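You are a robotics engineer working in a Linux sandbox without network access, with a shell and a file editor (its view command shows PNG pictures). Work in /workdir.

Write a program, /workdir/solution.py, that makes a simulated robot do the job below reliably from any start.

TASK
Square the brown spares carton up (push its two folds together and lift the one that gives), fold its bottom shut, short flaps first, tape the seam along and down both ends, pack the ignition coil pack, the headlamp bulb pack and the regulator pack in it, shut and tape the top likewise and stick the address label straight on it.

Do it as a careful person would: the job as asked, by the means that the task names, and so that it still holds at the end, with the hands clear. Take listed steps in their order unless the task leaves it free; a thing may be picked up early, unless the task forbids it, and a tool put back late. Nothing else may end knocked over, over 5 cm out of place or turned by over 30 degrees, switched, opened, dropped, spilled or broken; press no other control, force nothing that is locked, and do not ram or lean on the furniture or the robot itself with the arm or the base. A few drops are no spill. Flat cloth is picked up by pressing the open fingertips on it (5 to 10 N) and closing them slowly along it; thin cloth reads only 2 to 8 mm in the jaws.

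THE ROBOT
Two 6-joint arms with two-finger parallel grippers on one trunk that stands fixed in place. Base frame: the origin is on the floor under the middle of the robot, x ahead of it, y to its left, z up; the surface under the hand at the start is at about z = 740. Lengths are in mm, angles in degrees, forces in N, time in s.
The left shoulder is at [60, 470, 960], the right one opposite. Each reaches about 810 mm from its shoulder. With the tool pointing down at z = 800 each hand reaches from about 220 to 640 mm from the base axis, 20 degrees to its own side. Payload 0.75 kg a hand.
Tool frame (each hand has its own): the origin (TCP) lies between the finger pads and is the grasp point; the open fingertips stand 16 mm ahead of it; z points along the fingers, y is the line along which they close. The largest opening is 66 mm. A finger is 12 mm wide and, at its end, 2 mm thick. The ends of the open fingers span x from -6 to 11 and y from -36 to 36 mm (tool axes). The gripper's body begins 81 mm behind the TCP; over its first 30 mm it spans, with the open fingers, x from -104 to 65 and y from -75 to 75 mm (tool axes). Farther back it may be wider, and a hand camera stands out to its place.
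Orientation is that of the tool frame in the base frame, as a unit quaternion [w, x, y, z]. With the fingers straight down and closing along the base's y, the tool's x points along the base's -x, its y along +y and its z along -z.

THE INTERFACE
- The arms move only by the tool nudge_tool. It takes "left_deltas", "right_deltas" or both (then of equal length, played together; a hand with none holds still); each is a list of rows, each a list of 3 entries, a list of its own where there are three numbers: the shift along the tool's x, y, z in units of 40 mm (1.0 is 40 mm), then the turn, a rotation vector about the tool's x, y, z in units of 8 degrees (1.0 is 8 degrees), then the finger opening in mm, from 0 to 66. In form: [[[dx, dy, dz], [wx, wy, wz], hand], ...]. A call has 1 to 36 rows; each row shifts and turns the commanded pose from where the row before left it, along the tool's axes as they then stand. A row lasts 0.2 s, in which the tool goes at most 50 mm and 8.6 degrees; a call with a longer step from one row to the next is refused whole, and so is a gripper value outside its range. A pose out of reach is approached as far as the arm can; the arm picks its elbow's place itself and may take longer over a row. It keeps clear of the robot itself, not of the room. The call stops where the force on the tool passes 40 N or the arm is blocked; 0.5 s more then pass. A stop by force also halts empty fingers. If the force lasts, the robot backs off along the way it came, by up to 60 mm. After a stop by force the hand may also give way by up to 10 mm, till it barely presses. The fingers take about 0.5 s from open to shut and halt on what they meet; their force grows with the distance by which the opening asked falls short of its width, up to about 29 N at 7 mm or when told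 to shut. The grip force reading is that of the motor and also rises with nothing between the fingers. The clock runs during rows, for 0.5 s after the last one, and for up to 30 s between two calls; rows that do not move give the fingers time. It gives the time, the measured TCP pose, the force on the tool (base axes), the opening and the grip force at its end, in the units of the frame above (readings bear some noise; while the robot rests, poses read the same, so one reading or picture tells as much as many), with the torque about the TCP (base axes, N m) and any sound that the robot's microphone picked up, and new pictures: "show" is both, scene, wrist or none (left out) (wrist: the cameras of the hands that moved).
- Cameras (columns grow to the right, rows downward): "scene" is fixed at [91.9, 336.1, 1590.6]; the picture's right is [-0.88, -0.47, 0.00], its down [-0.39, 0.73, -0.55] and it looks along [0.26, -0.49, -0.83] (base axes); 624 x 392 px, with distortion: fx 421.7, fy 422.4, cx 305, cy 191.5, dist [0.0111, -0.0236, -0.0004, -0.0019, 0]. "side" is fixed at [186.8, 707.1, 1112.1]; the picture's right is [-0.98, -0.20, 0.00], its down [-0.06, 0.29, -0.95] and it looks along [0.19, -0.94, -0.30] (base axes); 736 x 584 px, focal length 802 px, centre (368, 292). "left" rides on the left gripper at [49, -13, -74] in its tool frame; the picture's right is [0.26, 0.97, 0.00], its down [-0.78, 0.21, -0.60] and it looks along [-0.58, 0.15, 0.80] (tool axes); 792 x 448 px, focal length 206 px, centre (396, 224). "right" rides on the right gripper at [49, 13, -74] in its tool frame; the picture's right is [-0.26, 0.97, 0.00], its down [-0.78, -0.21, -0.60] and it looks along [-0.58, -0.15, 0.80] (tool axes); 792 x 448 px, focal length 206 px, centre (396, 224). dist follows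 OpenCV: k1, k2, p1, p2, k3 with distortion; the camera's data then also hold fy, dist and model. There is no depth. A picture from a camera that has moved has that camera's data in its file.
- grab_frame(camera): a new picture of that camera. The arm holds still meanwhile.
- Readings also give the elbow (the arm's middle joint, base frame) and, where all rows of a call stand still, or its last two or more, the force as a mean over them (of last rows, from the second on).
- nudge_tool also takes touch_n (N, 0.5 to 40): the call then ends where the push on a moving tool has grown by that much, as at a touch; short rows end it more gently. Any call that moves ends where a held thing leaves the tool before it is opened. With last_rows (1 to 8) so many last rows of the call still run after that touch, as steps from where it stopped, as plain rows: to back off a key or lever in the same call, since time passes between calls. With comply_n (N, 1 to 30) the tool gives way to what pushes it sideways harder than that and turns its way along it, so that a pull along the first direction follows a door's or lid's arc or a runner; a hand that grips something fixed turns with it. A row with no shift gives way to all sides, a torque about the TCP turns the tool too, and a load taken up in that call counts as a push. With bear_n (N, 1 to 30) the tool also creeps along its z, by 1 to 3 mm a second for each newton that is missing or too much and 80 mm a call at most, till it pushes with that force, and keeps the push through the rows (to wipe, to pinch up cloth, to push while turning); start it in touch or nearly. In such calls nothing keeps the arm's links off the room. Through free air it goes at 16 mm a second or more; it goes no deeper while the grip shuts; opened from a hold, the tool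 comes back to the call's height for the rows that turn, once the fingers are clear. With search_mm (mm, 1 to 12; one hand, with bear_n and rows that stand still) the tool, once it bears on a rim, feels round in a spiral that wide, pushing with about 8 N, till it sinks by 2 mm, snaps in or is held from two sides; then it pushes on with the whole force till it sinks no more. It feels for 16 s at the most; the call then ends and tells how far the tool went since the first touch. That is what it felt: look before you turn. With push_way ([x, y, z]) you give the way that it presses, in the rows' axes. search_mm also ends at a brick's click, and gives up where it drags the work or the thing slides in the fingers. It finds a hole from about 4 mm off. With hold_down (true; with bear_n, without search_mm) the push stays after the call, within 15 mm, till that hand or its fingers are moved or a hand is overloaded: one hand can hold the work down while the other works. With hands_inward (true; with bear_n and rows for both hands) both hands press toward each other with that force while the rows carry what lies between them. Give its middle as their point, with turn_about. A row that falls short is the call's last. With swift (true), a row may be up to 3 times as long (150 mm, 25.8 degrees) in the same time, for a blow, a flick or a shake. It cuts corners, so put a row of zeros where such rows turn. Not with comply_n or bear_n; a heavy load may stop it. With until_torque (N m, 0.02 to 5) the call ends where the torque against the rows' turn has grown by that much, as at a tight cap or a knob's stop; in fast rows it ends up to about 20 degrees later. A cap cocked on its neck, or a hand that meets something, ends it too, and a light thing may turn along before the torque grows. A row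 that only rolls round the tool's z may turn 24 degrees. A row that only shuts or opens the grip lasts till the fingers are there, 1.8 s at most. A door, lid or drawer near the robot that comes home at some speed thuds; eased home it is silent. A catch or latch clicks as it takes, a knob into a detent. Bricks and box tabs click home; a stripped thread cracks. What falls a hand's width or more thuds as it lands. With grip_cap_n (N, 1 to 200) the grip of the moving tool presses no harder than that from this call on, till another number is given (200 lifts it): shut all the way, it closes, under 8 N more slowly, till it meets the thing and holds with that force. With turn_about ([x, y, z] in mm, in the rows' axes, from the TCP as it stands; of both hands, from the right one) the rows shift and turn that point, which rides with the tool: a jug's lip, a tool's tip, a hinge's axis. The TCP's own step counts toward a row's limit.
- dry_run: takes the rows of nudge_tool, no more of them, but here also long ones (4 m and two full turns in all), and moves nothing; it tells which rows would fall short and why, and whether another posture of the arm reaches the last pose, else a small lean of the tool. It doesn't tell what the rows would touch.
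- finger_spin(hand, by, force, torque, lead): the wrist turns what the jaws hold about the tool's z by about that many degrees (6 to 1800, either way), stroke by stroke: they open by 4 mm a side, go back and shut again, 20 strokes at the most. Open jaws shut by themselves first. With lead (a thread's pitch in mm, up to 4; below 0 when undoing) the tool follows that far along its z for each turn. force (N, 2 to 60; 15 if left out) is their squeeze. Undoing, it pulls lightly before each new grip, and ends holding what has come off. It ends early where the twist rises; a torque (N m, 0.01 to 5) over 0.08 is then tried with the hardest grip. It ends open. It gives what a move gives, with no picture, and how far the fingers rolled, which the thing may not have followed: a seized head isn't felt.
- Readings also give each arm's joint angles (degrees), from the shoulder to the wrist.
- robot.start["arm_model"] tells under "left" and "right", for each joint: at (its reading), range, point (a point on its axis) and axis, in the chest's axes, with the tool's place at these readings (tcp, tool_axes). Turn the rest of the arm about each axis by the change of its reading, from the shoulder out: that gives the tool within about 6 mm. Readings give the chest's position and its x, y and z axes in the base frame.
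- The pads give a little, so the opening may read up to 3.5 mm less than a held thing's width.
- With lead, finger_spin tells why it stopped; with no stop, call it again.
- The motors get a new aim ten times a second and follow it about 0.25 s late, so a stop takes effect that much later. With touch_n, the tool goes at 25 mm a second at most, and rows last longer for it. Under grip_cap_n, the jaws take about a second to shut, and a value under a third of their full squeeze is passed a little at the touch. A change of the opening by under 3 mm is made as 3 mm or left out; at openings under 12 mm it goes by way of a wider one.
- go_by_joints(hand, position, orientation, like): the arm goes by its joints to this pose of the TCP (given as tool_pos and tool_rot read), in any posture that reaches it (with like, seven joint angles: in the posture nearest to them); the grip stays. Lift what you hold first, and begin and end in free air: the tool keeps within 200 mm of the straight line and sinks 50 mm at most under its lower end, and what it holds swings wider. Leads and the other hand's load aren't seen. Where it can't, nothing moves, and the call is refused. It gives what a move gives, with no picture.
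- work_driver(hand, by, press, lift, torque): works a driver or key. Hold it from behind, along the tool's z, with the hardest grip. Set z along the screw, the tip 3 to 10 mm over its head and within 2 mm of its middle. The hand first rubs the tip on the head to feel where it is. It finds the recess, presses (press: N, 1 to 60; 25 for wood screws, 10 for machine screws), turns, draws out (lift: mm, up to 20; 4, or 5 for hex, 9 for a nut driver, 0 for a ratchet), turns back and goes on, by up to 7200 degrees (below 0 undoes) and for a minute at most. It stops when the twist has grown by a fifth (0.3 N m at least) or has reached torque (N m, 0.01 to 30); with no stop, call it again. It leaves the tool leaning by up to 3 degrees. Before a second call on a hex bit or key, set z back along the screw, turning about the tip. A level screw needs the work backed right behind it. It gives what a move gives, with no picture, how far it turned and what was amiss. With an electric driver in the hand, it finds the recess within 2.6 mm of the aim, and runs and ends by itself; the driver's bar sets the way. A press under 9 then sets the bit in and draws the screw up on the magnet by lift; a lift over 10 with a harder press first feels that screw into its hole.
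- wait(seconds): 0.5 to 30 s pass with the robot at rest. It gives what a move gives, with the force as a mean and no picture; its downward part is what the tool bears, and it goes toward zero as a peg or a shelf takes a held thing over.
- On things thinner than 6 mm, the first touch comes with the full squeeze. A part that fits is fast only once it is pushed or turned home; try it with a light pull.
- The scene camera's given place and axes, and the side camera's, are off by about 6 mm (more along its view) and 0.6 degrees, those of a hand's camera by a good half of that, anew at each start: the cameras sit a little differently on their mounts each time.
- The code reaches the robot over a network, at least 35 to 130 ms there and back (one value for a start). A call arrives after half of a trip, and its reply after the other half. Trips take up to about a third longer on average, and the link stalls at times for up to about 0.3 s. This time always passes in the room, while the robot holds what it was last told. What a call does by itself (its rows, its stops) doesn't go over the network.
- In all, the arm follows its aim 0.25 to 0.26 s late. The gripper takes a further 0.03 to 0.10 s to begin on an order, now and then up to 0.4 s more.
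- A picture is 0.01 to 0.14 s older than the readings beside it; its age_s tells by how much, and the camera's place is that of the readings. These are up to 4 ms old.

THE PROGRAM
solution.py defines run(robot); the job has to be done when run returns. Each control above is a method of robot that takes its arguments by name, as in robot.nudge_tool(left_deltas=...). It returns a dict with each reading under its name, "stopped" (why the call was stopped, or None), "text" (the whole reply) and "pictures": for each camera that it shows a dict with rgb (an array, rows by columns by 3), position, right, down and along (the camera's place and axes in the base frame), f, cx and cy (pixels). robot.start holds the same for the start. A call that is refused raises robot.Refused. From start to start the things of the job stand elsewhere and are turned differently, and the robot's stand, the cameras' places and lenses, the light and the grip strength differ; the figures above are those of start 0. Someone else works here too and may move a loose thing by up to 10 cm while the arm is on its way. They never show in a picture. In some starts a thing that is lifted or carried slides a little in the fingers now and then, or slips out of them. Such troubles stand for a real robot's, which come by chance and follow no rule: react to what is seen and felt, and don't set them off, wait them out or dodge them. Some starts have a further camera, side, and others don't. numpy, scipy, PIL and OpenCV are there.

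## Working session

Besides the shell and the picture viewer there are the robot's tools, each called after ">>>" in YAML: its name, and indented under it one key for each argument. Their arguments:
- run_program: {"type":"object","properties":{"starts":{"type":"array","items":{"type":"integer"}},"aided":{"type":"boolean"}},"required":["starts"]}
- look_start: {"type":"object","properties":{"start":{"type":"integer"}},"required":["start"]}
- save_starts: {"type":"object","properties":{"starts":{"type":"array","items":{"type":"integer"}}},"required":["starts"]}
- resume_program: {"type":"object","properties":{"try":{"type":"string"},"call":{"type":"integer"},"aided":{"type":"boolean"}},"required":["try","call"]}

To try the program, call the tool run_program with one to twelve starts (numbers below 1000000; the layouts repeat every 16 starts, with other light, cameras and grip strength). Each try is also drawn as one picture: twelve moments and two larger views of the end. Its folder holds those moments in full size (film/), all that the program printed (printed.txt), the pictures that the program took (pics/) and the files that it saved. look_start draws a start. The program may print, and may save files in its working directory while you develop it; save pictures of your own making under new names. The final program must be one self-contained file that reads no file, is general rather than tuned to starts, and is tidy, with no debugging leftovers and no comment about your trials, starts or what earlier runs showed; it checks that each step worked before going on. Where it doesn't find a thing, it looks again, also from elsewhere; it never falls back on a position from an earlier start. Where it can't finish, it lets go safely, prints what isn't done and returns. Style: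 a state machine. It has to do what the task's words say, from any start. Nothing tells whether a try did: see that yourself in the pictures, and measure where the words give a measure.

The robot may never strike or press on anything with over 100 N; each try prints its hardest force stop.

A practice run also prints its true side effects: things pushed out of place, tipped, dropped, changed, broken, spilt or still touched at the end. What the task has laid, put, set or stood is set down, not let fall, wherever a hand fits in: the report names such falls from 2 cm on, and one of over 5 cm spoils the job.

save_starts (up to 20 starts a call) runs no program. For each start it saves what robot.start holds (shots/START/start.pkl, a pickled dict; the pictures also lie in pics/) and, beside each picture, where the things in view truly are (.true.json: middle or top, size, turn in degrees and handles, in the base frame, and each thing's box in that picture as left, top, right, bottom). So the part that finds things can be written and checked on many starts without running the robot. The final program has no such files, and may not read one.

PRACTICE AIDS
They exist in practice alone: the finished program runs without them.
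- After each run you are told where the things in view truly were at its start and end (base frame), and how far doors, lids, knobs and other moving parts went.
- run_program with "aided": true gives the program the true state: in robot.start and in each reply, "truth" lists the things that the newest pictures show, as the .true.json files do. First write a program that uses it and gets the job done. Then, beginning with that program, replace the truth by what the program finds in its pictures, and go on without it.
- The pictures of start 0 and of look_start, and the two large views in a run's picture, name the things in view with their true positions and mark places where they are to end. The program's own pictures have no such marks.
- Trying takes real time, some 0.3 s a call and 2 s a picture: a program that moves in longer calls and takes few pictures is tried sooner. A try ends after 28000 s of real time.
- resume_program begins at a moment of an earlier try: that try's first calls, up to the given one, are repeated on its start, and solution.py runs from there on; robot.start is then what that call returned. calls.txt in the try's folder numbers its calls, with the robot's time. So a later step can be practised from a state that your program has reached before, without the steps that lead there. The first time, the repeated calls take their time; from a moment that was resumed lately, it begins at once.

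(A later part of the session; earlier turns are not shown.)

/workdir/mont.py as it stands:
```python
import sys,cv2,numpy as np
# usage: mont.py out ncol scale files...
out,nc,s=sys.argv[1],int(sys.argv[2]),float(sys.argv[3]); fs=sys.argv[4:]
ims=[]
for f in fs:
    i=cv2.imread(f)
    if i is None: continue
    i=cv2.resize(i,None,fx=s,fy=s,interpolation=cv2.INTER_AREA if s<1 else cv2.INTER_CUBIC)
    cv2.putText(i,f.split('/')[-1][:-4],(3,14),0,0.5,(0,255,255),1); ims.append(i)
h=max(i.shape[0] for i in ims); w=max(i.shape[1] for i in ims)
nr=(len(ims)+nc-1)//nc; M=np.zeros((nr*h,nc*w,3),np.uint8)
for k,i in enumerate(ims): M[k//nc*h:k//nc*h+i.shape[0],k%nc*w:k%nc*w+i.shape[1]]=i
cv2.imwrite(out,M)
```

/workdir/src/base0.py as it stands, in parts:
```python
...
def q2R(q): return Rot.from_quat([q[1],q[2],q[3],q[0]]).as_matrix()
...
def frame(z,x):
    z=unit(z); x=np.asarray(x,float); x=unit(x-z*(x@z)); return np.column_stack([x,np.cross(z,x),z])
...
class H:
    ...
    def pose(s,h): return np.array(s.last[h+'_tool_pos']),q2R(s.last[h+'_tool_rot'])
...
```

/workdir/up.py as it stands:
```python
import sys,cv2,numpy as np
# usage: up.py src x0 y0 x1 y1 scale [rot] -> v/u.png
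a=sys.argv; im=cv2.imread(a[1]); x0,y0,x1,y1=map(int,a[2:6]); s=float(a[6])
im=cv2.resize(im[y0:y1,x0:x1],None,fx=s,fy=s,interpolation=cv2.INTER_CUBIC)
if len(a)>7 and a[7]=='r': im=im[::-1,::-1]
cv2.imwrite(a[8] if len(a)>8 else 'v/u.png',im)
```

>>> run_program:
  starts: [3]

```text
start 3: the program ran to its end; ended at 36 s after 17 calls; force stops 0; side effects: pk gun was pushed out of place; picture: runs/003_start3/film.png
truly, at the start (base frame, mm): brown spares carton middle [432.0, -141.0, 742.0], turned -85.0 degrees; ignition coil pack middle [382.0, 248.0, 770.0], turned -90.0 degrees; brown spares carton inside top [388.0, -145.0, 818.0], turned -85.0 degrees; headlamp bulb pack middle [337.0, 140.0, 771.0], turned -90.0 degrees; regulator pack middle [427.0, 140.0, 767.0], turned -90.0 degrees; address label middle [590.0, 170.0, 815.0], turned -83.0 degrees; brown spares carton back bottom flap middle [356.0, -298.0, 751.0], turned to 0.0 degrees (shut 90.0, open 0.0); brown spares carton back wall middle [445.0, -291.0, 751.0], turned to 178.0 degrees (shut 90.0, open 0.0); brown spares carton front bottom flap middle [344.0, -149.0, 742.0], turned to 0.0 degrees (shut 90.0, open 0.0); brown spares carton left bottom flap middle [345.0, -113.0, 748.0], turned to 0.0 degrees (shut 90.0, open 0.0); brown spares carton left wall middle [430.0, -106.0, 748.0], turned to 2.0 degrees (shut 90.0, open 0.0); small goods board middle [382.0, 180.0, 744.0], turned -90.0 degrees; brown spares carton back top flap middle [533.0, -283.0, 751.0], turned to 0.0 degrees (shut 90.0, open 0.0); brown spares carton front top flap middle [521.0, -134.0, 742.0], turned to 0.0 degrees (shut 90.0, open 0.0); brown spares carton left top flap middle [514.0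, -99.0, 748.0], turned to 0.0 degrees (shut 90.0, open 0.0); label feeder middle [616.0, 173.0, 777.0], turned -83.0 degrees
truly, at the end (base frame, mm): brown spares carton middle [432.0, -141.0, 742.0], turned -85.0 degrees; ignition coil pack middle [382.0, 248.0, 770.0], turned -90.0 degrees; brown spares carton inside top [388.0, -145.0, 818.0], turned -85.0 degrees; headlamp bulb pack middle [337.0, 140.0, 771.0], turned -90.0 degrees; regulator pack middle [427.0, 140.0, 767.0], turned -90.0 degrees; address label middle [590.0, 170.0, 815.0], turned -83.0 degrees; red tape gun middle [370.0, -570.0, 769.0], turned 30.0 degrees; small goods board middle [382.0, 180.0, 744.0], turned -90.0 degrees; brown spares carton back bottom flap middle [356.0, -298.0, 751.0], turned to 0.0 degrees (shut 90.0, open 0.0); brown spares carton back wall middle [445.0, -291.0, 751.0], turned to 178.0 degrees (shut 90.0, open 0.0); brown spares carton back top flap middle [533.0, -283.0, 751.0], turned to 0.0 degrees (shut 90.0, open 0.0); brown spares carton left bottom flap middle [345.0, -113.0, 748.0], turned to 0.0 degrees (shut 90.0, open 0.0); label feeder middle [616.0, 173.0, 777.0], turned -83.0 degrees; brown spares carton left wall middle [430.0, -106.0, 748.0], turned to 2.0 degrees (shut 90.0, open 0.0); brown spares carton front bottom flap middle [344.0, -149.0, 742.0], turned to 0.0 degrees (shut 90.0, open 0.0); brown spares carton left top flap middle [514.0, -99.0, 748.0], turned to 0.0 degrees (shut 90.0, open 0.0)
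truly, parts that move: brown spares carton back bottom flap turns from 90 (shut) to 0 (open) degrees: 0 at the start, 0 to 0 on the way, 0 at the end; brown spares carton back wall turns from 90 (shut) to 0 (open) degrees: 178 at the start, 178 to 178 on the way, 178 at the end; brown spares carton front bottom flap turns from 90 (shut) to 0 (open) degrees: 0 at the start, 0 to 0 on the way, 0 at the end; brown spares carton left bottom flap turns from 90 (shut) to 0 (open) degrees: 0 at the start, 0 to 0 on the way, 0 at the end; brown spares carton left wall turns from 90 (shut) to 0 (open) degrees: 2 at the start, 2 to 2 on the way, 2 at the end; brown spares carton back top flap turns from 90 (shut) to 0 (open) degrees: 0 at the start, 0 to 0 on the way, 0 at the end; brown spares carton front top flap turns from 90 (shut) to 0 (open) degrees: 0 at the start, 0 to 0 on the way, 0 at the end; brown spares carton left top flap turns from 90 (shut) to 0 (open) degrees: 0 at the start, 0 to 0 on the way, 0 at the end
[659.3 -70.1 951.6] [ 0.8 -0.  -0.6]
right t 2.9 err [-11.2  -8.2   6. ] [ 0.7  2.6 -1.1] None [-5.1, -5.0, 2.4] [41.8, 64.6, 0.0, 14.3, -33.0, 66.2, 32.3]
[ 659.3 -150.1  951.6] [ 0.8 -0.  -0.6]
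right t 4.2 err [ -2.7   1.8 -19.6] [-1.1  1.5  0.4] None [16.4, 12.4, -1.8] [36.0, 46.2, 0.0, 55.4, -40.6, 43.8, 41.5]
[ 659.3 -230.1  951.6] [ 0.8 -0.  -0.6]
right t 5.5 err [2.  0.5 5.4] [ 0.4 -0.4 -0.3] None [13.7, 8.6, -2.0] [28.3, 35.0, 0.0, 72.0, -42.0, 33.4, 41.3]
[ 645.7 -230.1  873.6] [ 0.6 -0.  -0.8]
right t 6.7 err [-2.2  2.2 11.2] [ 0.5 -1.2  0.4] None [-11.7, -5.2, 0.9] [27.8, 39.8, 0.0, 72.4, -30.1, 35.2, 32.3]
[645.7 -70.1 873.6] [ 0.6 -0.  -0.8]
right t 8.6 err [  3.3 -18.3   2.3] [ 0.2 -0.4 -0.1] None [-11.5, -8.6, 1.6] [39.5, 68.2, 0.0, 18.9, -26.5, 63.6, 30.4]
right t 12.2 err [ 1.7  2.3 -1.7] [0.1 0.  0.1] None [9.4, 2.7, -0.5] [11.9, 2.0, 0.0, 109.4, 0.1, 68.6, 11.8]
[ 567.3 -550.1  839.5] [-0.3 -0.  -1. ]
right t 14.6 err [-4.4  3.  -0.1] [ 0.7  0.4 -0.1] None [-20.2, 3.7, 0.3] [-8.0, 52.6, 0.0, 49.9, -1.9, 94.6, -22.9]
[ 447.3 -550.1  839.5] [-0.3 -0.  -1. ]
right t 16.1 err [ 4.4 -1.2 -5.8] [0.4 0.5 0.3] None [12.5, -0.3, -3.1] [-10.2, 31.0, 0.0, 91.7, -3.1, 74.3, -24.3]
right t 19.9 err [-2.  -2.9  2.6] [-0.2 -0.6 -0.1] None [10.1, -1.7, 0.5] [-5.5, -0.4, 0.0, 111.5, -0.1, 68.2, 84.6]
[ 519.9 -502.   813.6] [-0.  -0.5 -0.9]
right t 21.6 err [-6.4  0.3  2.2] [ 0.1  0.3 -0.2] None [-12.3, -3.2, 0.9] [9.1, 29.3, 0.0, 89.9, -33.1, 70.3, 98.4]
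right t 22.8 err [ 2.9 -0.6  2.8] [-0.6  0.  -0.1] None [-7.0, -1.5, 3.5] [9.1, 37.0, 0.0, 89.5, -35.7, 64.3, 103.2]
[ 399.9 -502.   813.6] [-0.  -0.5 -0.9]
right t 24.5 err [ 6.2  0.3 -2.6] [-0.1 -0.5  0.4] None [9.4, 1.5, -1.6] [12.1, 21.8, 0.0, 120.1, -40.6, 52.7, 116.1]
right t 27.6 err [-7.5  1.9 -7.3] [ 0.1  0.9 -0.5] None [-2.1, 1.1, -4.8] [-4.9, 0.2, 0.0, 112.8, 0.1, 67.9, -4.6]
right t 30.8 err [-0.4 -0.2  2.9] [ 0.2 -0.1  0.3] None [-3.3, 1.8, -4.2] [-5.2, 0.2, 0.0, 110.7, 0.3, 69.0, -95.7]
[ 520.1 -598.   813.6] [ 0.   0.5 -0.9]
right t 32.7 err [1.7 0.1 5.2] [-0.1 -0.4 -0.1] None [-12.6, 6.8, 0.0] [-26.8, 39.0, 0.0, 71.9, 28.3, 84.7, -138.3]
right t 34.0 err [ 5.9 -1.9  5.7] [-0.1 -0.7  0. ] None [2.8, -1.1, 3.4] [-26.8, 45.0, 0.0, 73.0, 28.9, 78.3, -142.0]
[ 400.1 -598.   813.6] [ 0.   0.5 -0.9]
right t 35.6 err [ 1.1  3.1 -9.2] [1.1 0.7 0.1] None [9.5, -5.2, -4.8] [-34.2, 30.8, 0.0, 104.9, 28.7, 67.3, -155.7]
```

```bash
cd /workdir; P=runs/003_start3/pics; ls $P/*right.png | tr '\n' ' '; python3 - <<'E'
import cv2,numpy as np,glob
fs=sorted(glob.glob('runs/003_start3/pics/*right.png'))[1:6]
ims=[cv2.resize(cv2.imread(f)[0:260,130:660][::-1,::-1],None,fx=1.5,fy=1.5,interpolation=cv2.INTER_CUBIC) for f in fs]
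ims.append(ims[0]*0)
cv2.imwrite('v/m.png',np.vstack([np.hstack(ims[i:i+2]) for i in (0,2,4)]))
E
python3 mont.py v/m2.png 2 1 $(ls $P/*right.png | tail -6)
```

```text
runs/003_start3/pics/000_right.png runs/003_start3/pics/001_right.png runs/003_start3/pics/002_right.png runs/003_start3/pics/003_right.png runs/003_start3/pics/005_right.png runs/003_start3/pics/006_right.png runs/003_start3/pics/009_right.png runs/003_start3/pics/010_right.png runs/003_start3/pics/014_right.png runs/003_start3/pics/015_right.png runs/003_start3/pics/021_right.png runs/003_start3/pics/022_right.png 
```

View /workdir/v/m.png

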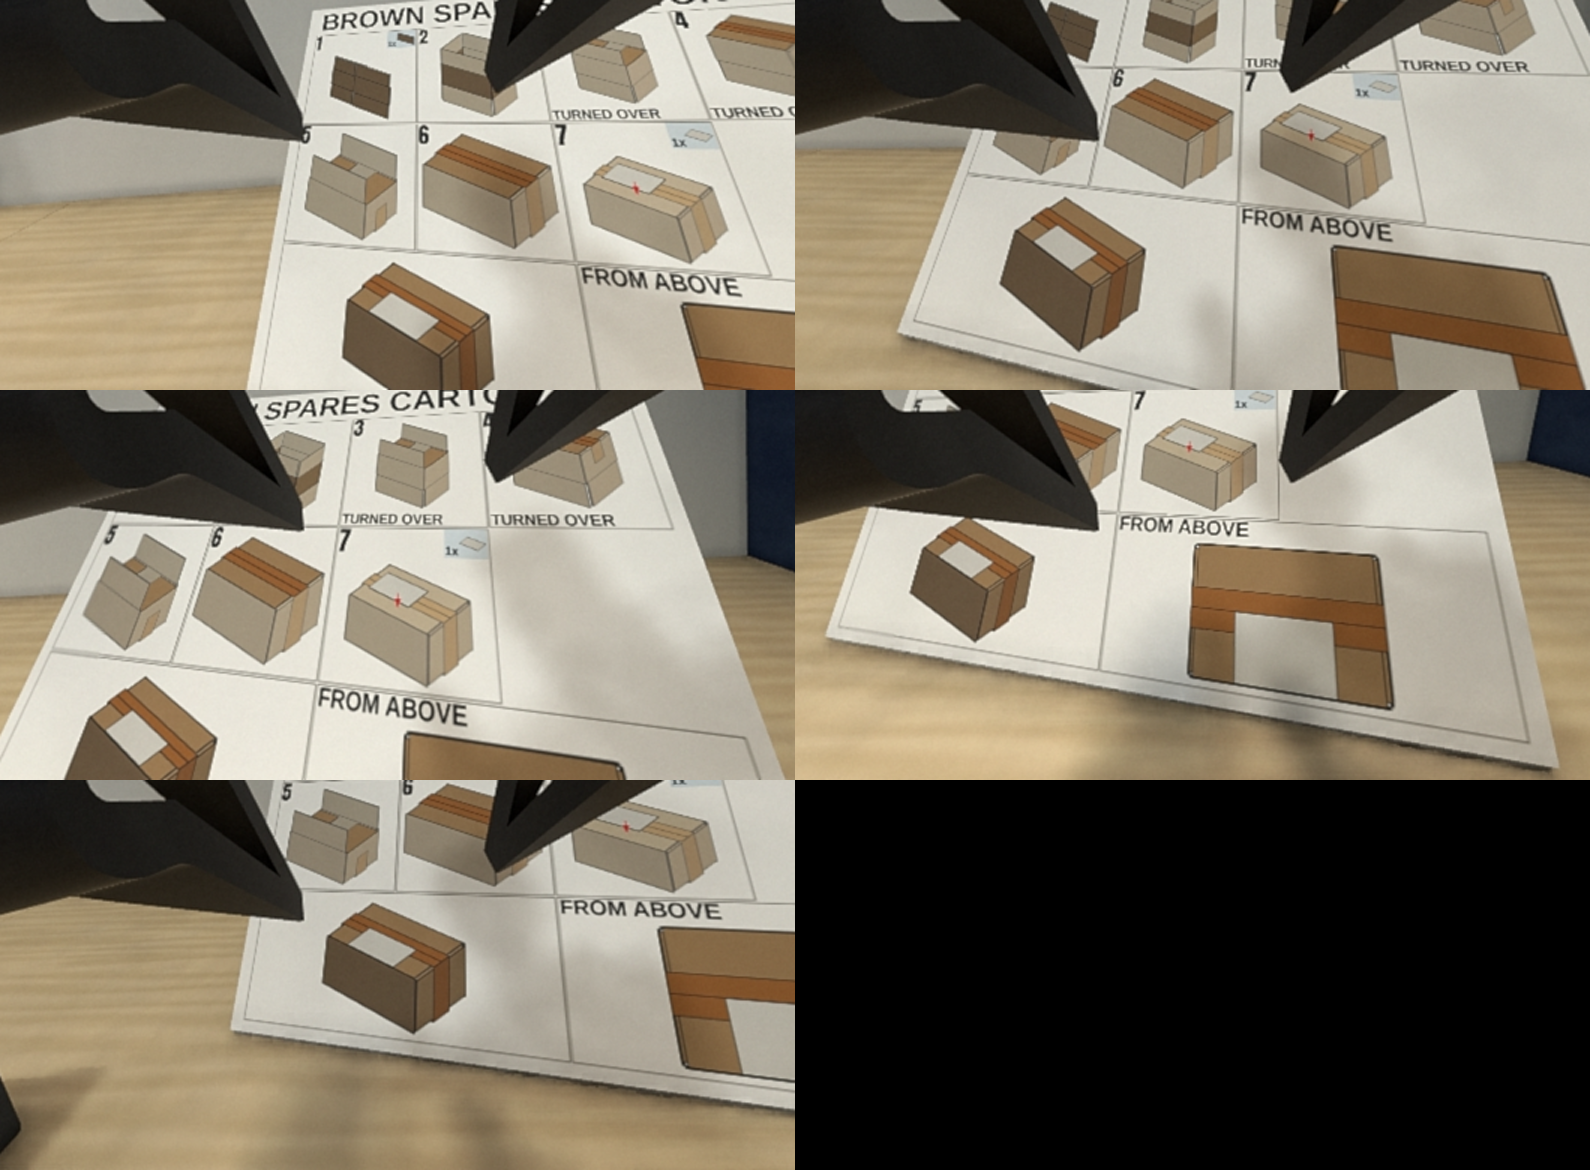

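View /workdir/v/m2.png

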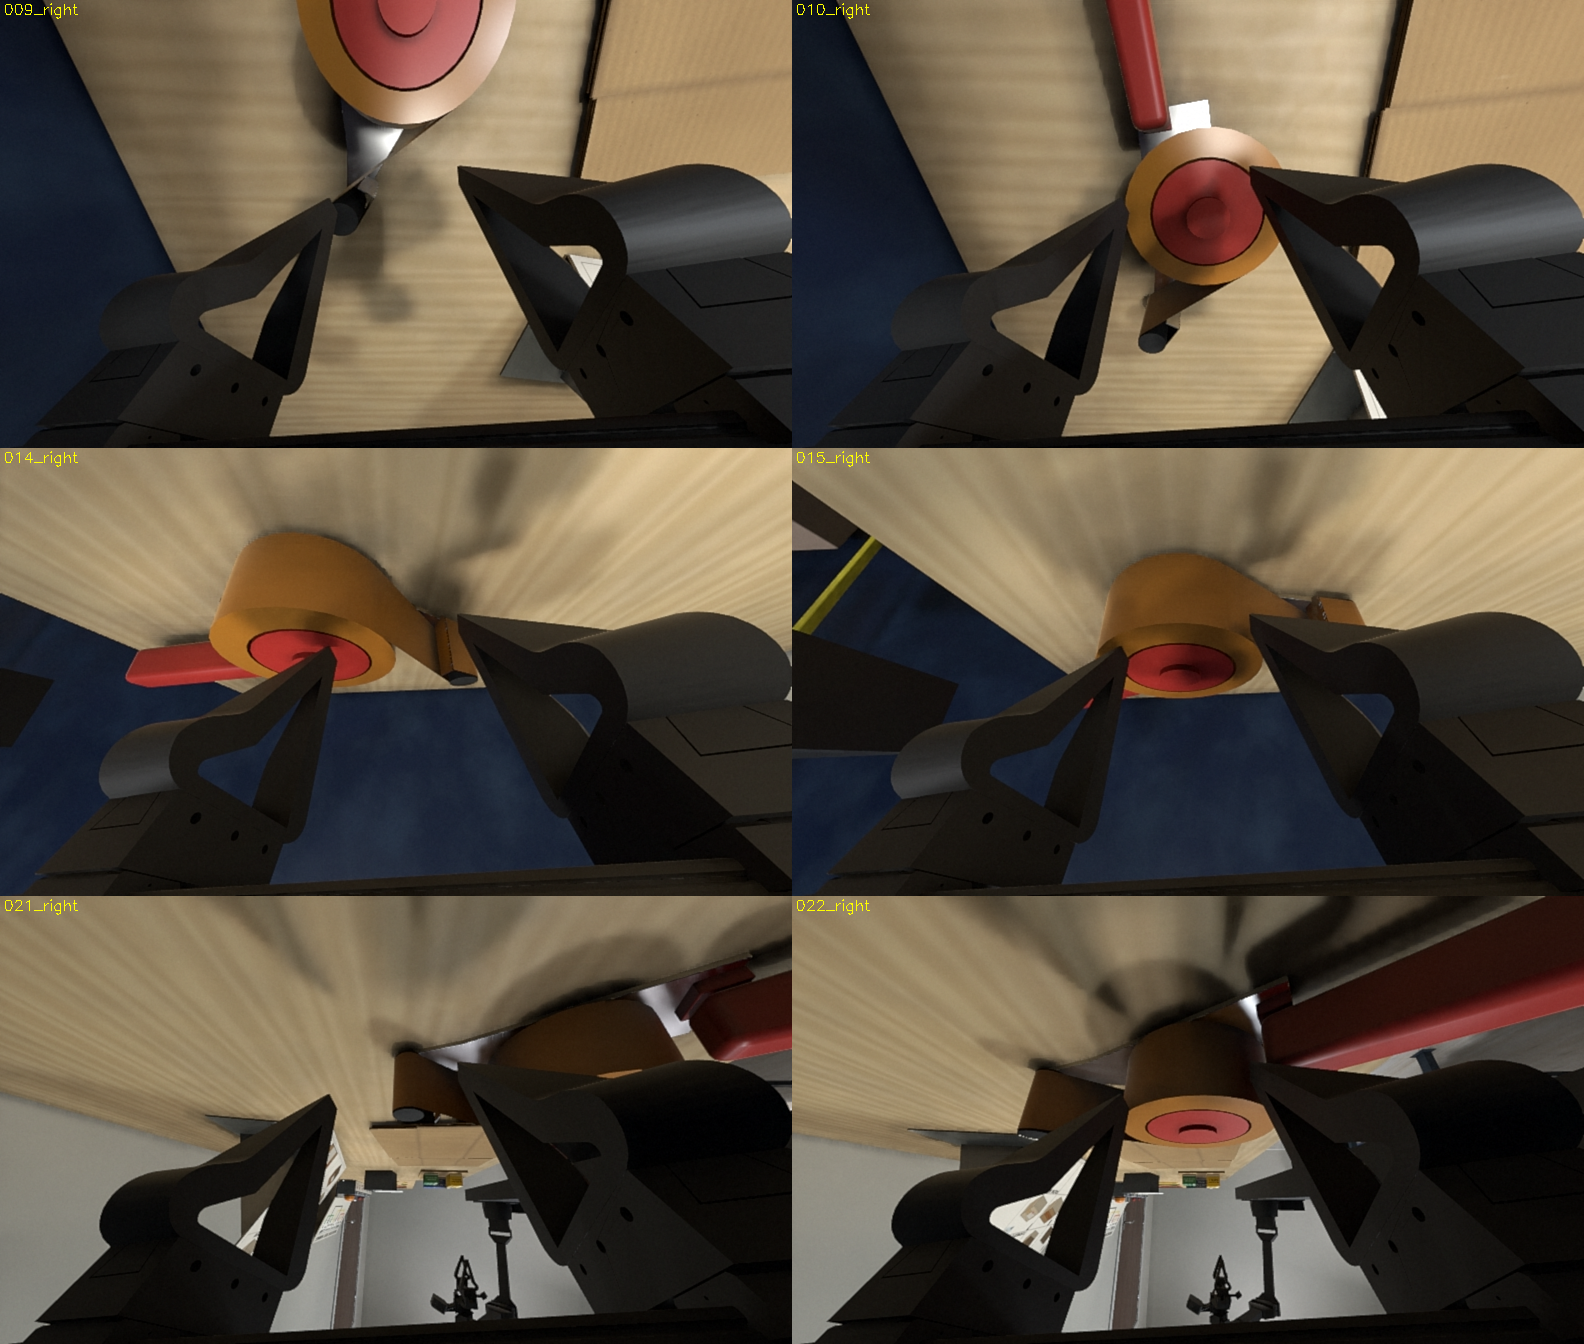

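```bash
cd /workdir; P=runs/003_start3/pics; python3 - <<'E'
import cv2,numpy as np
P='runs/003_start3/pics/'
def c(f,x,y,w=130,h=130): return cv2.resize(cv2.imread(f)[y:y+h,x:x+w],None,fx=4,fy=4,interpolation=cv2.INTER_CUBIC)
g=lambda i:(255*(i/255.)**0.7).astype(np.uint8)
a=[c(P+'009_right.png',300,115),c(P+'010_right.png',320,250),c(P+'014_right.png',370,130),c(P+'015_right.png',460,110),c(P+'021_right.png',370,120),c('runs/002_start0/pics/008_right.png',350,260)]
cv2.imwrite('v/m.png',g(np.vstack([np.hstack(a[:3]),np.hstack(a[3:])])))
E
```

```text
(no output)
```

View /workdir/v/m.png

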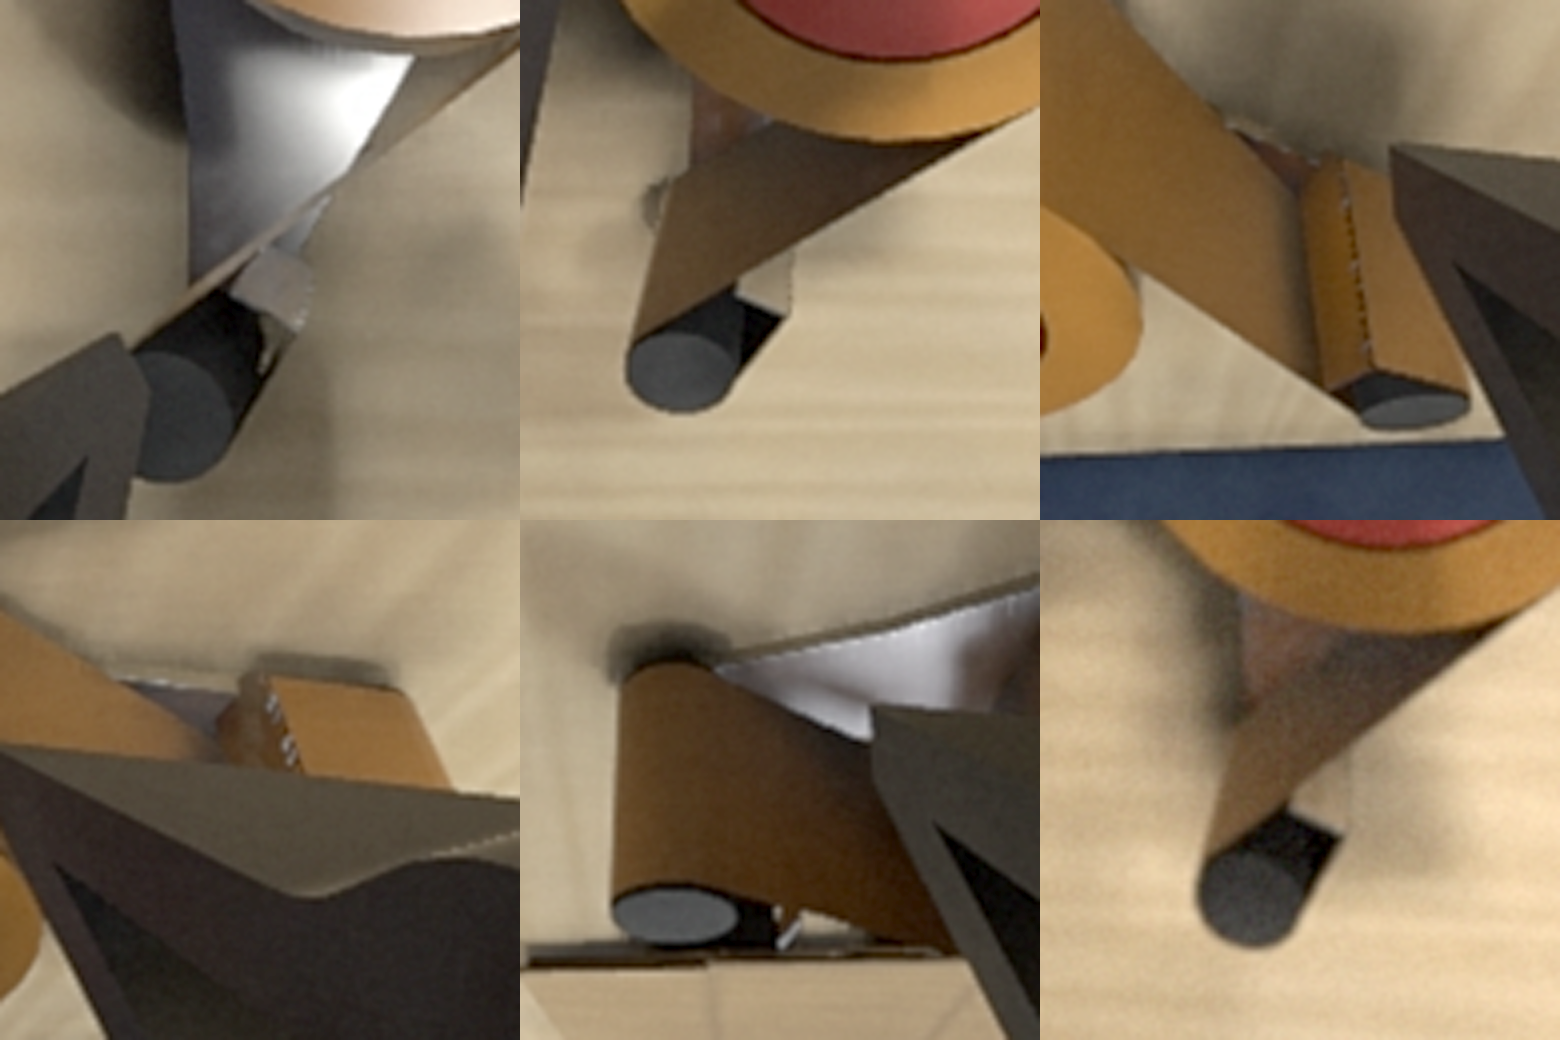

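```bash
cd /workdir
cat > src/kin.py <<'E'
SIDE={'left':1,'right':-1}
def rx(a): c,s=np.cos(a),np.sin(a); return np.array([[1,0,0],[0,c,-s],[0,s,c]])
def ry(a): c,s=np.cos(a),np.sin(a); return np.array([[c,0,s],[0,1,0],[-s,0,c]])
def rz(a): c,s=np.cos(a),np.sin(a); return np.array([[c,-s,0],[s,c,0],[0,0,1]])
L1,L2,L3,A0=305.94,300.0,199.8,np.arctan2(60,300)
LO=np.array([-175,-104,2,-175,-105,-175.]);HI=np.array([175,70,178,175,126,175.])
def fk(h,q,full=False):
    s=-SIDE[h]; q=np.radians(q)
    S=np.array([60,470*SIDE[h],960.])
    R1=rz(s*q[0]); E=S+R1@ry(q[1]+A0)@[0,0,L1]
    R3=R1@ry(q[1]+q[2]); W=E+R3@[0,0,L2]
    R=R3@rz(s*q[3])@ry(q[4])@rz(s*q[5])
    p=W+R[:,2]*L3
    return (p,R,E,W) if full else (p,R)
def ik(h,p,R,flip=False):
    s=-SIDE[h]; S=np.array([60,470*SIDE[h],960.])
    W=np.asarray(p,float)-R[:,2]*L3-S
    az=np.arctan2(W[1],W[0]); r=np.hypot(W[0],W[1]); d=np.hypot(r,W[2])
    c=(d*d-L1*L1-L2*L2)/(2*L1*L2)
    if abs(c)>1: return None
    b=np.arccos(c); up=np.arctan2(r,W[2])-np.arctan2(L2*np.sin(b),L1+L2*c)
    q2=up-A0; q3=b+A0
    M=(rz(az)@ry(q2+q3)).T@R
    q5=np.arccos(np.clip(M[2,2],-1,1)); q4=np.arctan2(M[1,2],M[0,2]); q6=np.arctan2(M[2,1],-M[2,0])
    if flip: q5,q4,q6=-q5,q4-np.pi*np.sign(q4),q6-np.pi*np.sign(q6)
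    return np.degrees([s*az,q2,q3,s*q4,q5,s*q6])
def margin(q): return -99 if q is None else float(min((q-LO).min(),(HI-q).min()))
E
python3 - <<'E'
exec(open('src/base0.py').read()+open('src/kin.py').read())
import pickle
for s in (0,1,4):
  d=pickle.load(open(f'shots/{s}/start.pkl','rb'))
  for h in SIDE:
    q=np.delete(d['arm_model'][h]['at'],2); p,R=fk(h,q); print(p-d[h+'_tool_pos'],Rot.from_matrix(R@q2R(d[h+'_tool_rot']).T).as_rotvec(degrees=True),ik(h,p,R)-q)
print(fk('right',[41.7,27.1,77.8,-11.8,63.2,46.0]), q2R([0.141, 0.0, 0.99, 0.003]))
E
cat > exp/e1.py <<'E'
def run(robot):
    import pickle
    h=H(robot); hand='right'
    cp,cR=h.pose(hand)
    def go(p,R,step=30,**k):
        nonlocal cp,cR
        rows=h.rows(cp,cR,np.array(p,float),R,66,step=step)
        h.last=r=robot.nudge_tool(right_deltas=rows,**k); cp,cR=np.array(p,float),R
        rep(r)
    def rep(r):
        p1,R1=h.pose(hand)
        q=ik(hand,cp,cR)
        print(r['t'],'cmd',cp,'err',p1-cp,Rot.from_matrix(R1@cR.T).as_rotvec(degrees=True),'dq',np.delete(r['right_joint angles'],2)-q,r['stopped'],r['right_force'])
    D=frame([0,0,-1],[-1,0,0])
    for p in ([400,-300,950],[400,-300,850],[300,-300,850],[500,-300,850],[500,-150,850],[500,-300,850],[400,-300,850],[400,-300,950],[400,-300,850],[402,-300,850],[404,-300,850],[406,-300,850],[404,-300,850],[402,-300,850],[400,-300,850]):
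        go(p,D)
    h.last=robot.wait(seconds=2); rep(h.last)
    go([400,-450,850],D)
    go([400,-440,790],D)
    go([400,-440,730],D,step=5,touch_n=4); print(h.last['text'].split('truth')[0][:1500])
    p,R=h.pose(hand); print(p)
    h.last=robot.wait(seconds=1); rep(h.last)
    h.last=robot.nudge_tool(right_deltas=[[[0,0,-0.5],[0,0,0],66]]*2); rep(h.last);print(h.pose(hand)[0]-p)
    cp,cR=h.pose(hand)
    go([400,-440,790],D)
    go([400,-440,730],D,step=3); print(h.last['text'].split('truth')[0][:1500])
    h.last=robot.wait(seconds=1); rep(h.last)
    h.last=robot.nudge_tool(right_deltas=[[[0,0,-0.5],[0,0,0],66]]*2); rep(h.last);print(h.pose(hand)[0])
E
cat src/base0.py src/kin.py exp/e1.py > solution.py
```

```text
[ 0.1 -0.4 -0.3] [-0.1  0.1 -0.1] [ 0. -0. -0. -0.  0.  0.]
[ 0.   0.2 -0.4] [ 0.  0. -0.] [ 0. -0. -0.  0.  0.  0.]
[ 0.2 -0.4 -0.1] [-0.  0.  0.] [ 0. -0.  0. -0. -0.  0.]
[ 0.1  0.5 -0.2] [ 0.1  0.  -0. ] [ 0.  0. -0.  0.  0.  0.]
[ 0.2 -0.4 -0.2] [ 0.  -0.1  0. ] [ 0.  0. -0. -0.  0.  0.]
[0.1 0.4 0. ] [0.1 0.1 0.1] [ 0. -0.  0.  0.  0.  0.]
(array([ 474.1, -149.9,  930.7]), array([[-1. ,  0. ,  0.3],
       [ 0. ,  1. ,  0. ],
       [-0.3,  0. , -1. ]])) [[-1.  -0.   0.3]
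 [ 0.   1.   0. ]
 [-0.3  0.  -1. ]]
```

>>> run_program:
  starts: [0]

```text
start 0: the program ran to its end; ended at 36 s after 25 calls; force stops 1, the hardest at 44 N; side effects: none; picture: runs/004_start0/film.png
truly, at the start (base frame, mm): brown spares carton middle [387.0, -150.0, 742.0], turned -90.0 degrees; ignition coil pack middle [332.0, 198.0, 770.0], turned -90.0 degrees; brown spares carton inside top [342.0, -150.0, 818.0], turned -90.0 degrees; headlamp bulb pack middle [287.0, 90.0, 771.0], turned -90.0 degrees; regulator pack middle [377.0, 90.0, 767.0], turned -90.0 degrees; address label middle [506.0, 120.0, 815.0], turned -90.0 degrees; small goods board middle [332.0, 130.0, 744.0], turned -90.0 degrees; label feeder middle [532.0, 120.0, 777.0], turned -90.0 degrees; brown spares carton left bottom flap middle [302.0, -115.0, 748.0], turned to 0.0 degrees (shut 90.0, open 0.0); brown spares carton front bottom flap middle [298.0, -150.0, 742.0], turned to 0.0 degrees (shut 90.0, open 0.0); brown spares carton left wall middle [387.0, -115.0, 748.0], turned to 2.0 degrees (shut 90.0, open 0.0); brown spares carton left top flap middle [472.0, -115.0, 748.0], turned to 0.0 degrees (shut 90.0, open 0.0); brown spares carton back bottom flap middle [298.0, -300.0, 751.0], turned to 0.0 degrees (shut 90.0, open 0.0); brown spares carton back wall middle [387.0, -300.0, 751.0], turned to 178.0 degrees (shut 90.0, open 0.0); brown spares carton front top flap middle [476.0, -150.0, 742.0], turned to 0.0 degrees (shut 90.0, open 0.0); brown spares carton back top flap middle [476.0, -300.0, 751.0], turned to 0.0 degrees (shut 90.0, open 0.0)
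truly, at the end (base frame, mm): brown spares carton middle [388.0, -150.0, 742.0], turned -90.0 degrees; ignition coil pack middle [332.0, 198.0, 770.0], turned -90.0 degrees; brown spares carton inside top [343.0, -150.0, 818.0], turned -90.0 degrees; headlamp bulb pack middle [287.0, 90.0, 771.0], turned -90.0 degrees; regulator pack middle [377.0, 90.0, 767.0], turned -90.0 degrees; address label middle [506.0, 120.0, 815.0], turned -90.0 degrees; red tape gun middle [417.0, -551.0, 769.0], turned 10.0 degrees; brown spares carton right wall middle [387.0, -335.0, 744.0], turned to 2.0 degrees (shut 90.0, open 0.0); brown spares carton right top flap middle [472.0, -336.0, 744.0], turned to 0.0 degrees (shut 90.0, open 0.0); brown spares carton back wall middle [387.0, -300.0, 751.0], turned to 178.0 degrees (shut 90.0, open 0.0); brown spares carton back top flap middle [476.0, -301.0, 751.0], turned to 0.0 degrees (shut 90.0, open 0.0); brown spares carton back bottom flap middle [298.0, -299.0, 751.0], turned to 0.0 degrees (shut 90.0, open 0.0); small goods board middle [332.0, 130.0, 744.0], turned -90.0 degrees; label feeder middle [532.0, 120.0, 777.0], turned -90.0 degrees; brown spares carton front top flap middle [477.0, -151.0, 742.0], turned to -0.0 degrees (shut 90.0, open 0.0); brown spares carton front bottom flap middle [299.0, -150.0, 742.0], turned to -0.0 degrees (shut 90.0, open 0.0)
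truly, parts that move: brown spares carton left bottom flap turns from 90 (shut) to 0 (open) degrees: 0 at the start, 0 to 0 on the way, 0 at the end; brown spares carton front bottom flap turns from 90 (shut) to 0 (open) degrees: 0 at the start, 0 to 0 on the way, -0 at the end; brown spares carton left wall turns from 90 (shut) to 0 (open) degrees: 2 at the start, 2 to 2 on the way, 2 at the end; brown spares carton left top flap turns from 90 (shut) to 0 (open) degrees: 0 at the start, 0 to 0 on the way, 0 at the end; brown spares carton back bottom flap turns from 90 (shut) to 0 (open) degrees: 0 at the start, 0 to 0 on the way, 0 at the end; brown spares carton back wall turns from 90 (shut) to 0 (open) degrees: 178 at the start, 178 to 178 on the way, 178 at the end; brown spares carton front top flap turns from 90 (shut) to 0 (open) degrees: 0 at the start, 0 to 0 on the way, -0 at the end; brown spares carton back top flap turns from 90 (shut) to 0 (open) degrees: 0 at the start, 0 to 0 on the way, 0 at the end
ght_force: [2.1, -0.6, 2.5]
right_wrist_torque: [0.28, 0.15, 0.02]
right_finger_gap: 66.0
right_grasp_force: 0.1
right_joint angles: [4.8, 23.4, 0.0, 122.3, 1.5, 33.8, 3.7]
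right_elbow: [233.2, -455.0, 1211.9]
right joints allow a turn about the tool's z of: [170.0, -180.0]
chest position: [0.1, 0.1, 960.0]
chest axes: [[1.0, 0.0, 0.0001], [0.0, 1.0, -0.0001], [-0.0001, 0.0001, 1.0]]
stopped in row 8 (right hand): the force on the tool changed by as much as was asked; the commanded pose now lies on the row's line, as far along as the tool got
[ 403.1 -438.   764. ]
27.3 cmd [ 400. -440.  730.] err [ 3.1  2.  34.1] [ 0.9 -0.5 -0.1] dq [-0.2 -5.6 -0.1  1.5  5.2 -1.3] None [2.0, -0.1, 2.2]
28.2 cmd [ 400. -440.  730.] err [-1.9  1.2 67.1] [0.8 0.3 0. ] dq [ -0.2 -11.1  -0.1   1.3  11.6  -1.3] None [-0.5, -0.2, -5.5]
[-5.  -0.8 33.1]
29.0 cmd [ 400. -440.  790.] err [ 2.2 -0.4  7.1] [ 0.2 -0.3  0.2] dq [-0.2 -0.9 -0.5  0.3  1.  -0.7] None [-6.2, -0.5, 2.9]
33.1 cmd [ 400. -440.  730.] err [ 6.6 -0.3 34.5] [ 0.2 -1.   0.3] dq [-0.1 -5.5 -0.5  0.2  5.  -0.7] stopped in row 18 (right hand): the force on the tool passed its limit at 44 N (the readings are from after the stop); the commanded pose is now the measured one [0.6, -0.5, 4.2]
t: 33.1
left_tool_pos: [381.6, 170.2, 983.3]
left_tool_rot: [-0.007, 0.001, 1.0, 0.007]
left_force: [0.2, -0.6, 0.3]
left_wrist_torque: [-0.01, 0.03, 0.01]
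left_finger_gap: 66.0
left_grasp_force: 0.0
left_joint angles: [43.0, 17.5, 0.0, 81.1, 0.0, 82.5, 42.8]
left_elbow: [168.1, 370.0, 1228.1]
right_tool_pos: [406.6, -440.3, 764.5]
right_tool_rot: [0.009, -0.003, 1.0, 0.002]
right_force: [0.6, -0.5, 4.2]
right_wrist_torque: [0.24, 0.16, 0.05]
right_finger_gap: 65.8
right_grasp_force: 0.1
right_joint angles: [4.9, 23.5, 0.0, 121.9, 0.2, 33.6, 4.3]
right_elbow: [233.9, -455.0, 1211.0]
right joints allow a turn about the tool's z of: [170.0, -180.0]
chest position: [0.1, 0.1, 960.0]
chest axes: [[1.0, 0.0001, 0.0001], [-0.0001, 1.0, -0.0001], [-0.0001, 0.0001, 1.0]]
stops so far: 1, the hardest at 44 N
stopped in row 18 (right hand): the force on the tool passed its limit at 44 N (the readings are from after the stop); the commanded pose is now the measured one
34.7 cmd [ 400. -440.  730.] err [ 6.5 -0.3 34.6] [ 0.2 -1.   0.3] dq [-0.1 -5.5 -0.5  0.2  5.  -0.7] None [-0.1, -0.5, 3.0]
35.6 cmd [ 400. -440.  730.] err [ 1.6 -0.8 66.9] [ 0.1 -0.1  0.3] dq [ -0.2 -10.9  -0.5   0.2  11.3  -0.6] None [-0.6, 0.8, -6.4]
[ 401.6 -440.8  796.9]
```

```bash
cd /workdir; head -22 runs/004*/printed.txt
```

```text
2.0 cmd [ 400. -300.  950.] err [-1.1  2.1  2.8] [ 0.3  0.2 -0.2] dq [ 0.1 -0.  -0.5  0.4  0.5  0.1] None [2.5, 2.1, 2.3]
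3.4 cmd [ 400. -300.  850.] err [0.9 3.3 5.5] [ 0.6 -0.5  0.1] dq [ 0.2 -0.5 -0.4  0.4  0.3 -0.3] None [0.2, 0.8, 4.5]
4.7 cmd [ 300. -300.  850.] err [1.9 1.9 0.5] [0.2 0.2 0.1] dq [-0.1  0.4 -0.7  0.4  0.4 -0.5] None [7.7, 4.2, -3.2]
6.7 cmd [ 500. -300.  850.] err [-4.2  4.   1.9] [0.3 0.2 0.1] dq [ 0.5 -0.5  0.5  0.5  0.1  0.2] None [-9.7, -3.5, 1.4]
8.2 cmd [ 500. -150.  850.] err [-0.6  1.   2. ] [0.2 0.3 0.3] dq [-0.   0.1 -0.5  0.4  0.6 -0.6] None [-12.0, -9.7, 0.6]
9.8 cmd [ 500. -300.  850.] err [-0.2  3.8 -9.6] [ 0.   1.  -0.2] dq [ 0.3  1.7 -1.   0.5  0.2  0.2] None [11.9, 5.4, -3.4]
11.1 cmd [ 400. -300.  850.] err [ 1.5  0.7 -4.7] [0.2 0.7 0. ] dq [-0.3  1.2 -0.7  0.6  0.1 -0.7] None [9.1, 4.1, -4.0]
12.5 cmd [ 400. -300.  950.] err [-3.  -1.5 -7.2] [0.  1.1 0. ] dq [-0.3  0.6  0.7  0.5 -0.2 -0.6] None [1.4, 0.0, -4.2]
13.8 cmd [ 400. -300.  850.] err [1.8 0.9 4.8] [ 0.7 -0.3 -0.1] dq [-0.3 -0.5 -0.3  0.6  0.2 -0.6] None [1.1, -0.3, 3.7]
14.6 cmd [ 402. -300.  850.] err [-1.   0.9  1.1] [ 0.5 -0.1 -0.1] dq [-0.1 -0.3  0.2  0.6 -0.1 -0.4] None [-4.3, -2.7, 2.5]
15.3 cmd [ 404. -300.  850.] err [-2.2  1.1  0.4] [ 0.3  0.1 -0.1] dq [ 0.  -0.2  0.3  0.6 -0.1 -0.3] None [-7.9, -3.1, 1.1]
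16.1 cmd [ 406. -300.  850.] err [-2.6  1.9  0.9] [ 0.3  0.1 -0.1] dq [ 0.1 -0.3  0.3  0.6 -0.  -0.2] None [-7.4, -3.0, 1.7]
16.8 cmd [ 404. -300.  850.] err [-0.6  1.8  1. ] [ 0.3  0.1 -0.1] dq [ 0.  -0.  -0.2  0.6  0.1 -0.3] None [0.7, 1.0, 1.6]
17.6 cmd [ 402. -300.  850.] err [1.6 1.9 0.9] [ 0.5  0.1 -0.1] dq [-0.1  0.2 -0.6  0.6  0.2 -0.4] None [4.5, 2.3, 0.6]
18.3 cmd [ 400. -300.  850.] err [ 1.6  1.  -0.8] [ 0.5  0.3 -0.1] dq [-0.3  0.5 -0.6  0.6  0.2 -0.6] None [6.4, 1.8, -0.3]
20.9 cmd [ 400. -300.  850.] err [ 1.3  0.9 -0.9] [ 0.5  0.3 -0.1] dq [-0.2  0.5 -0.5  0.6  0.1 -0.6] None [6.8, 2.4, -0.4]
22.4 cmd [ 400. -450.  850.] err [-1.1  4.5 -4. ] [ 0.8  0.7 -0.2] dq [ 0.3  0.9 -0.2  1.1  0.1 -0.2] None [8.8, 1.5, -3.1]
23.6 cmd [ 400. -440.  790.] err [1.6 0.5 4.6] [ 0.9 -0.5 -0.1] dq [-0.4 -0.6 -0.2  1.3  0.4 -1.4] None [1.1, -0.8, 4.2]
25.8 cmd [ 400. -440.  730.] err [ 3.1  2.  34. ] [ 0.9 -0.5 -0.1] dq [-0.2 -5.6 -0.1  1.5  5.2 -1.3] stopped in row 8 (right hand): the force on the tool changed by as much as was asked; the commanded pose now lies on the row's line, as far along as the tool got [2.1, -0.6, 2.5]
t: 25.8
left_tool_pos: [381.6, 170.1, 983.2]
left_tool_rot: [-0.007, 0.001, 1.0, 0.007]
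```

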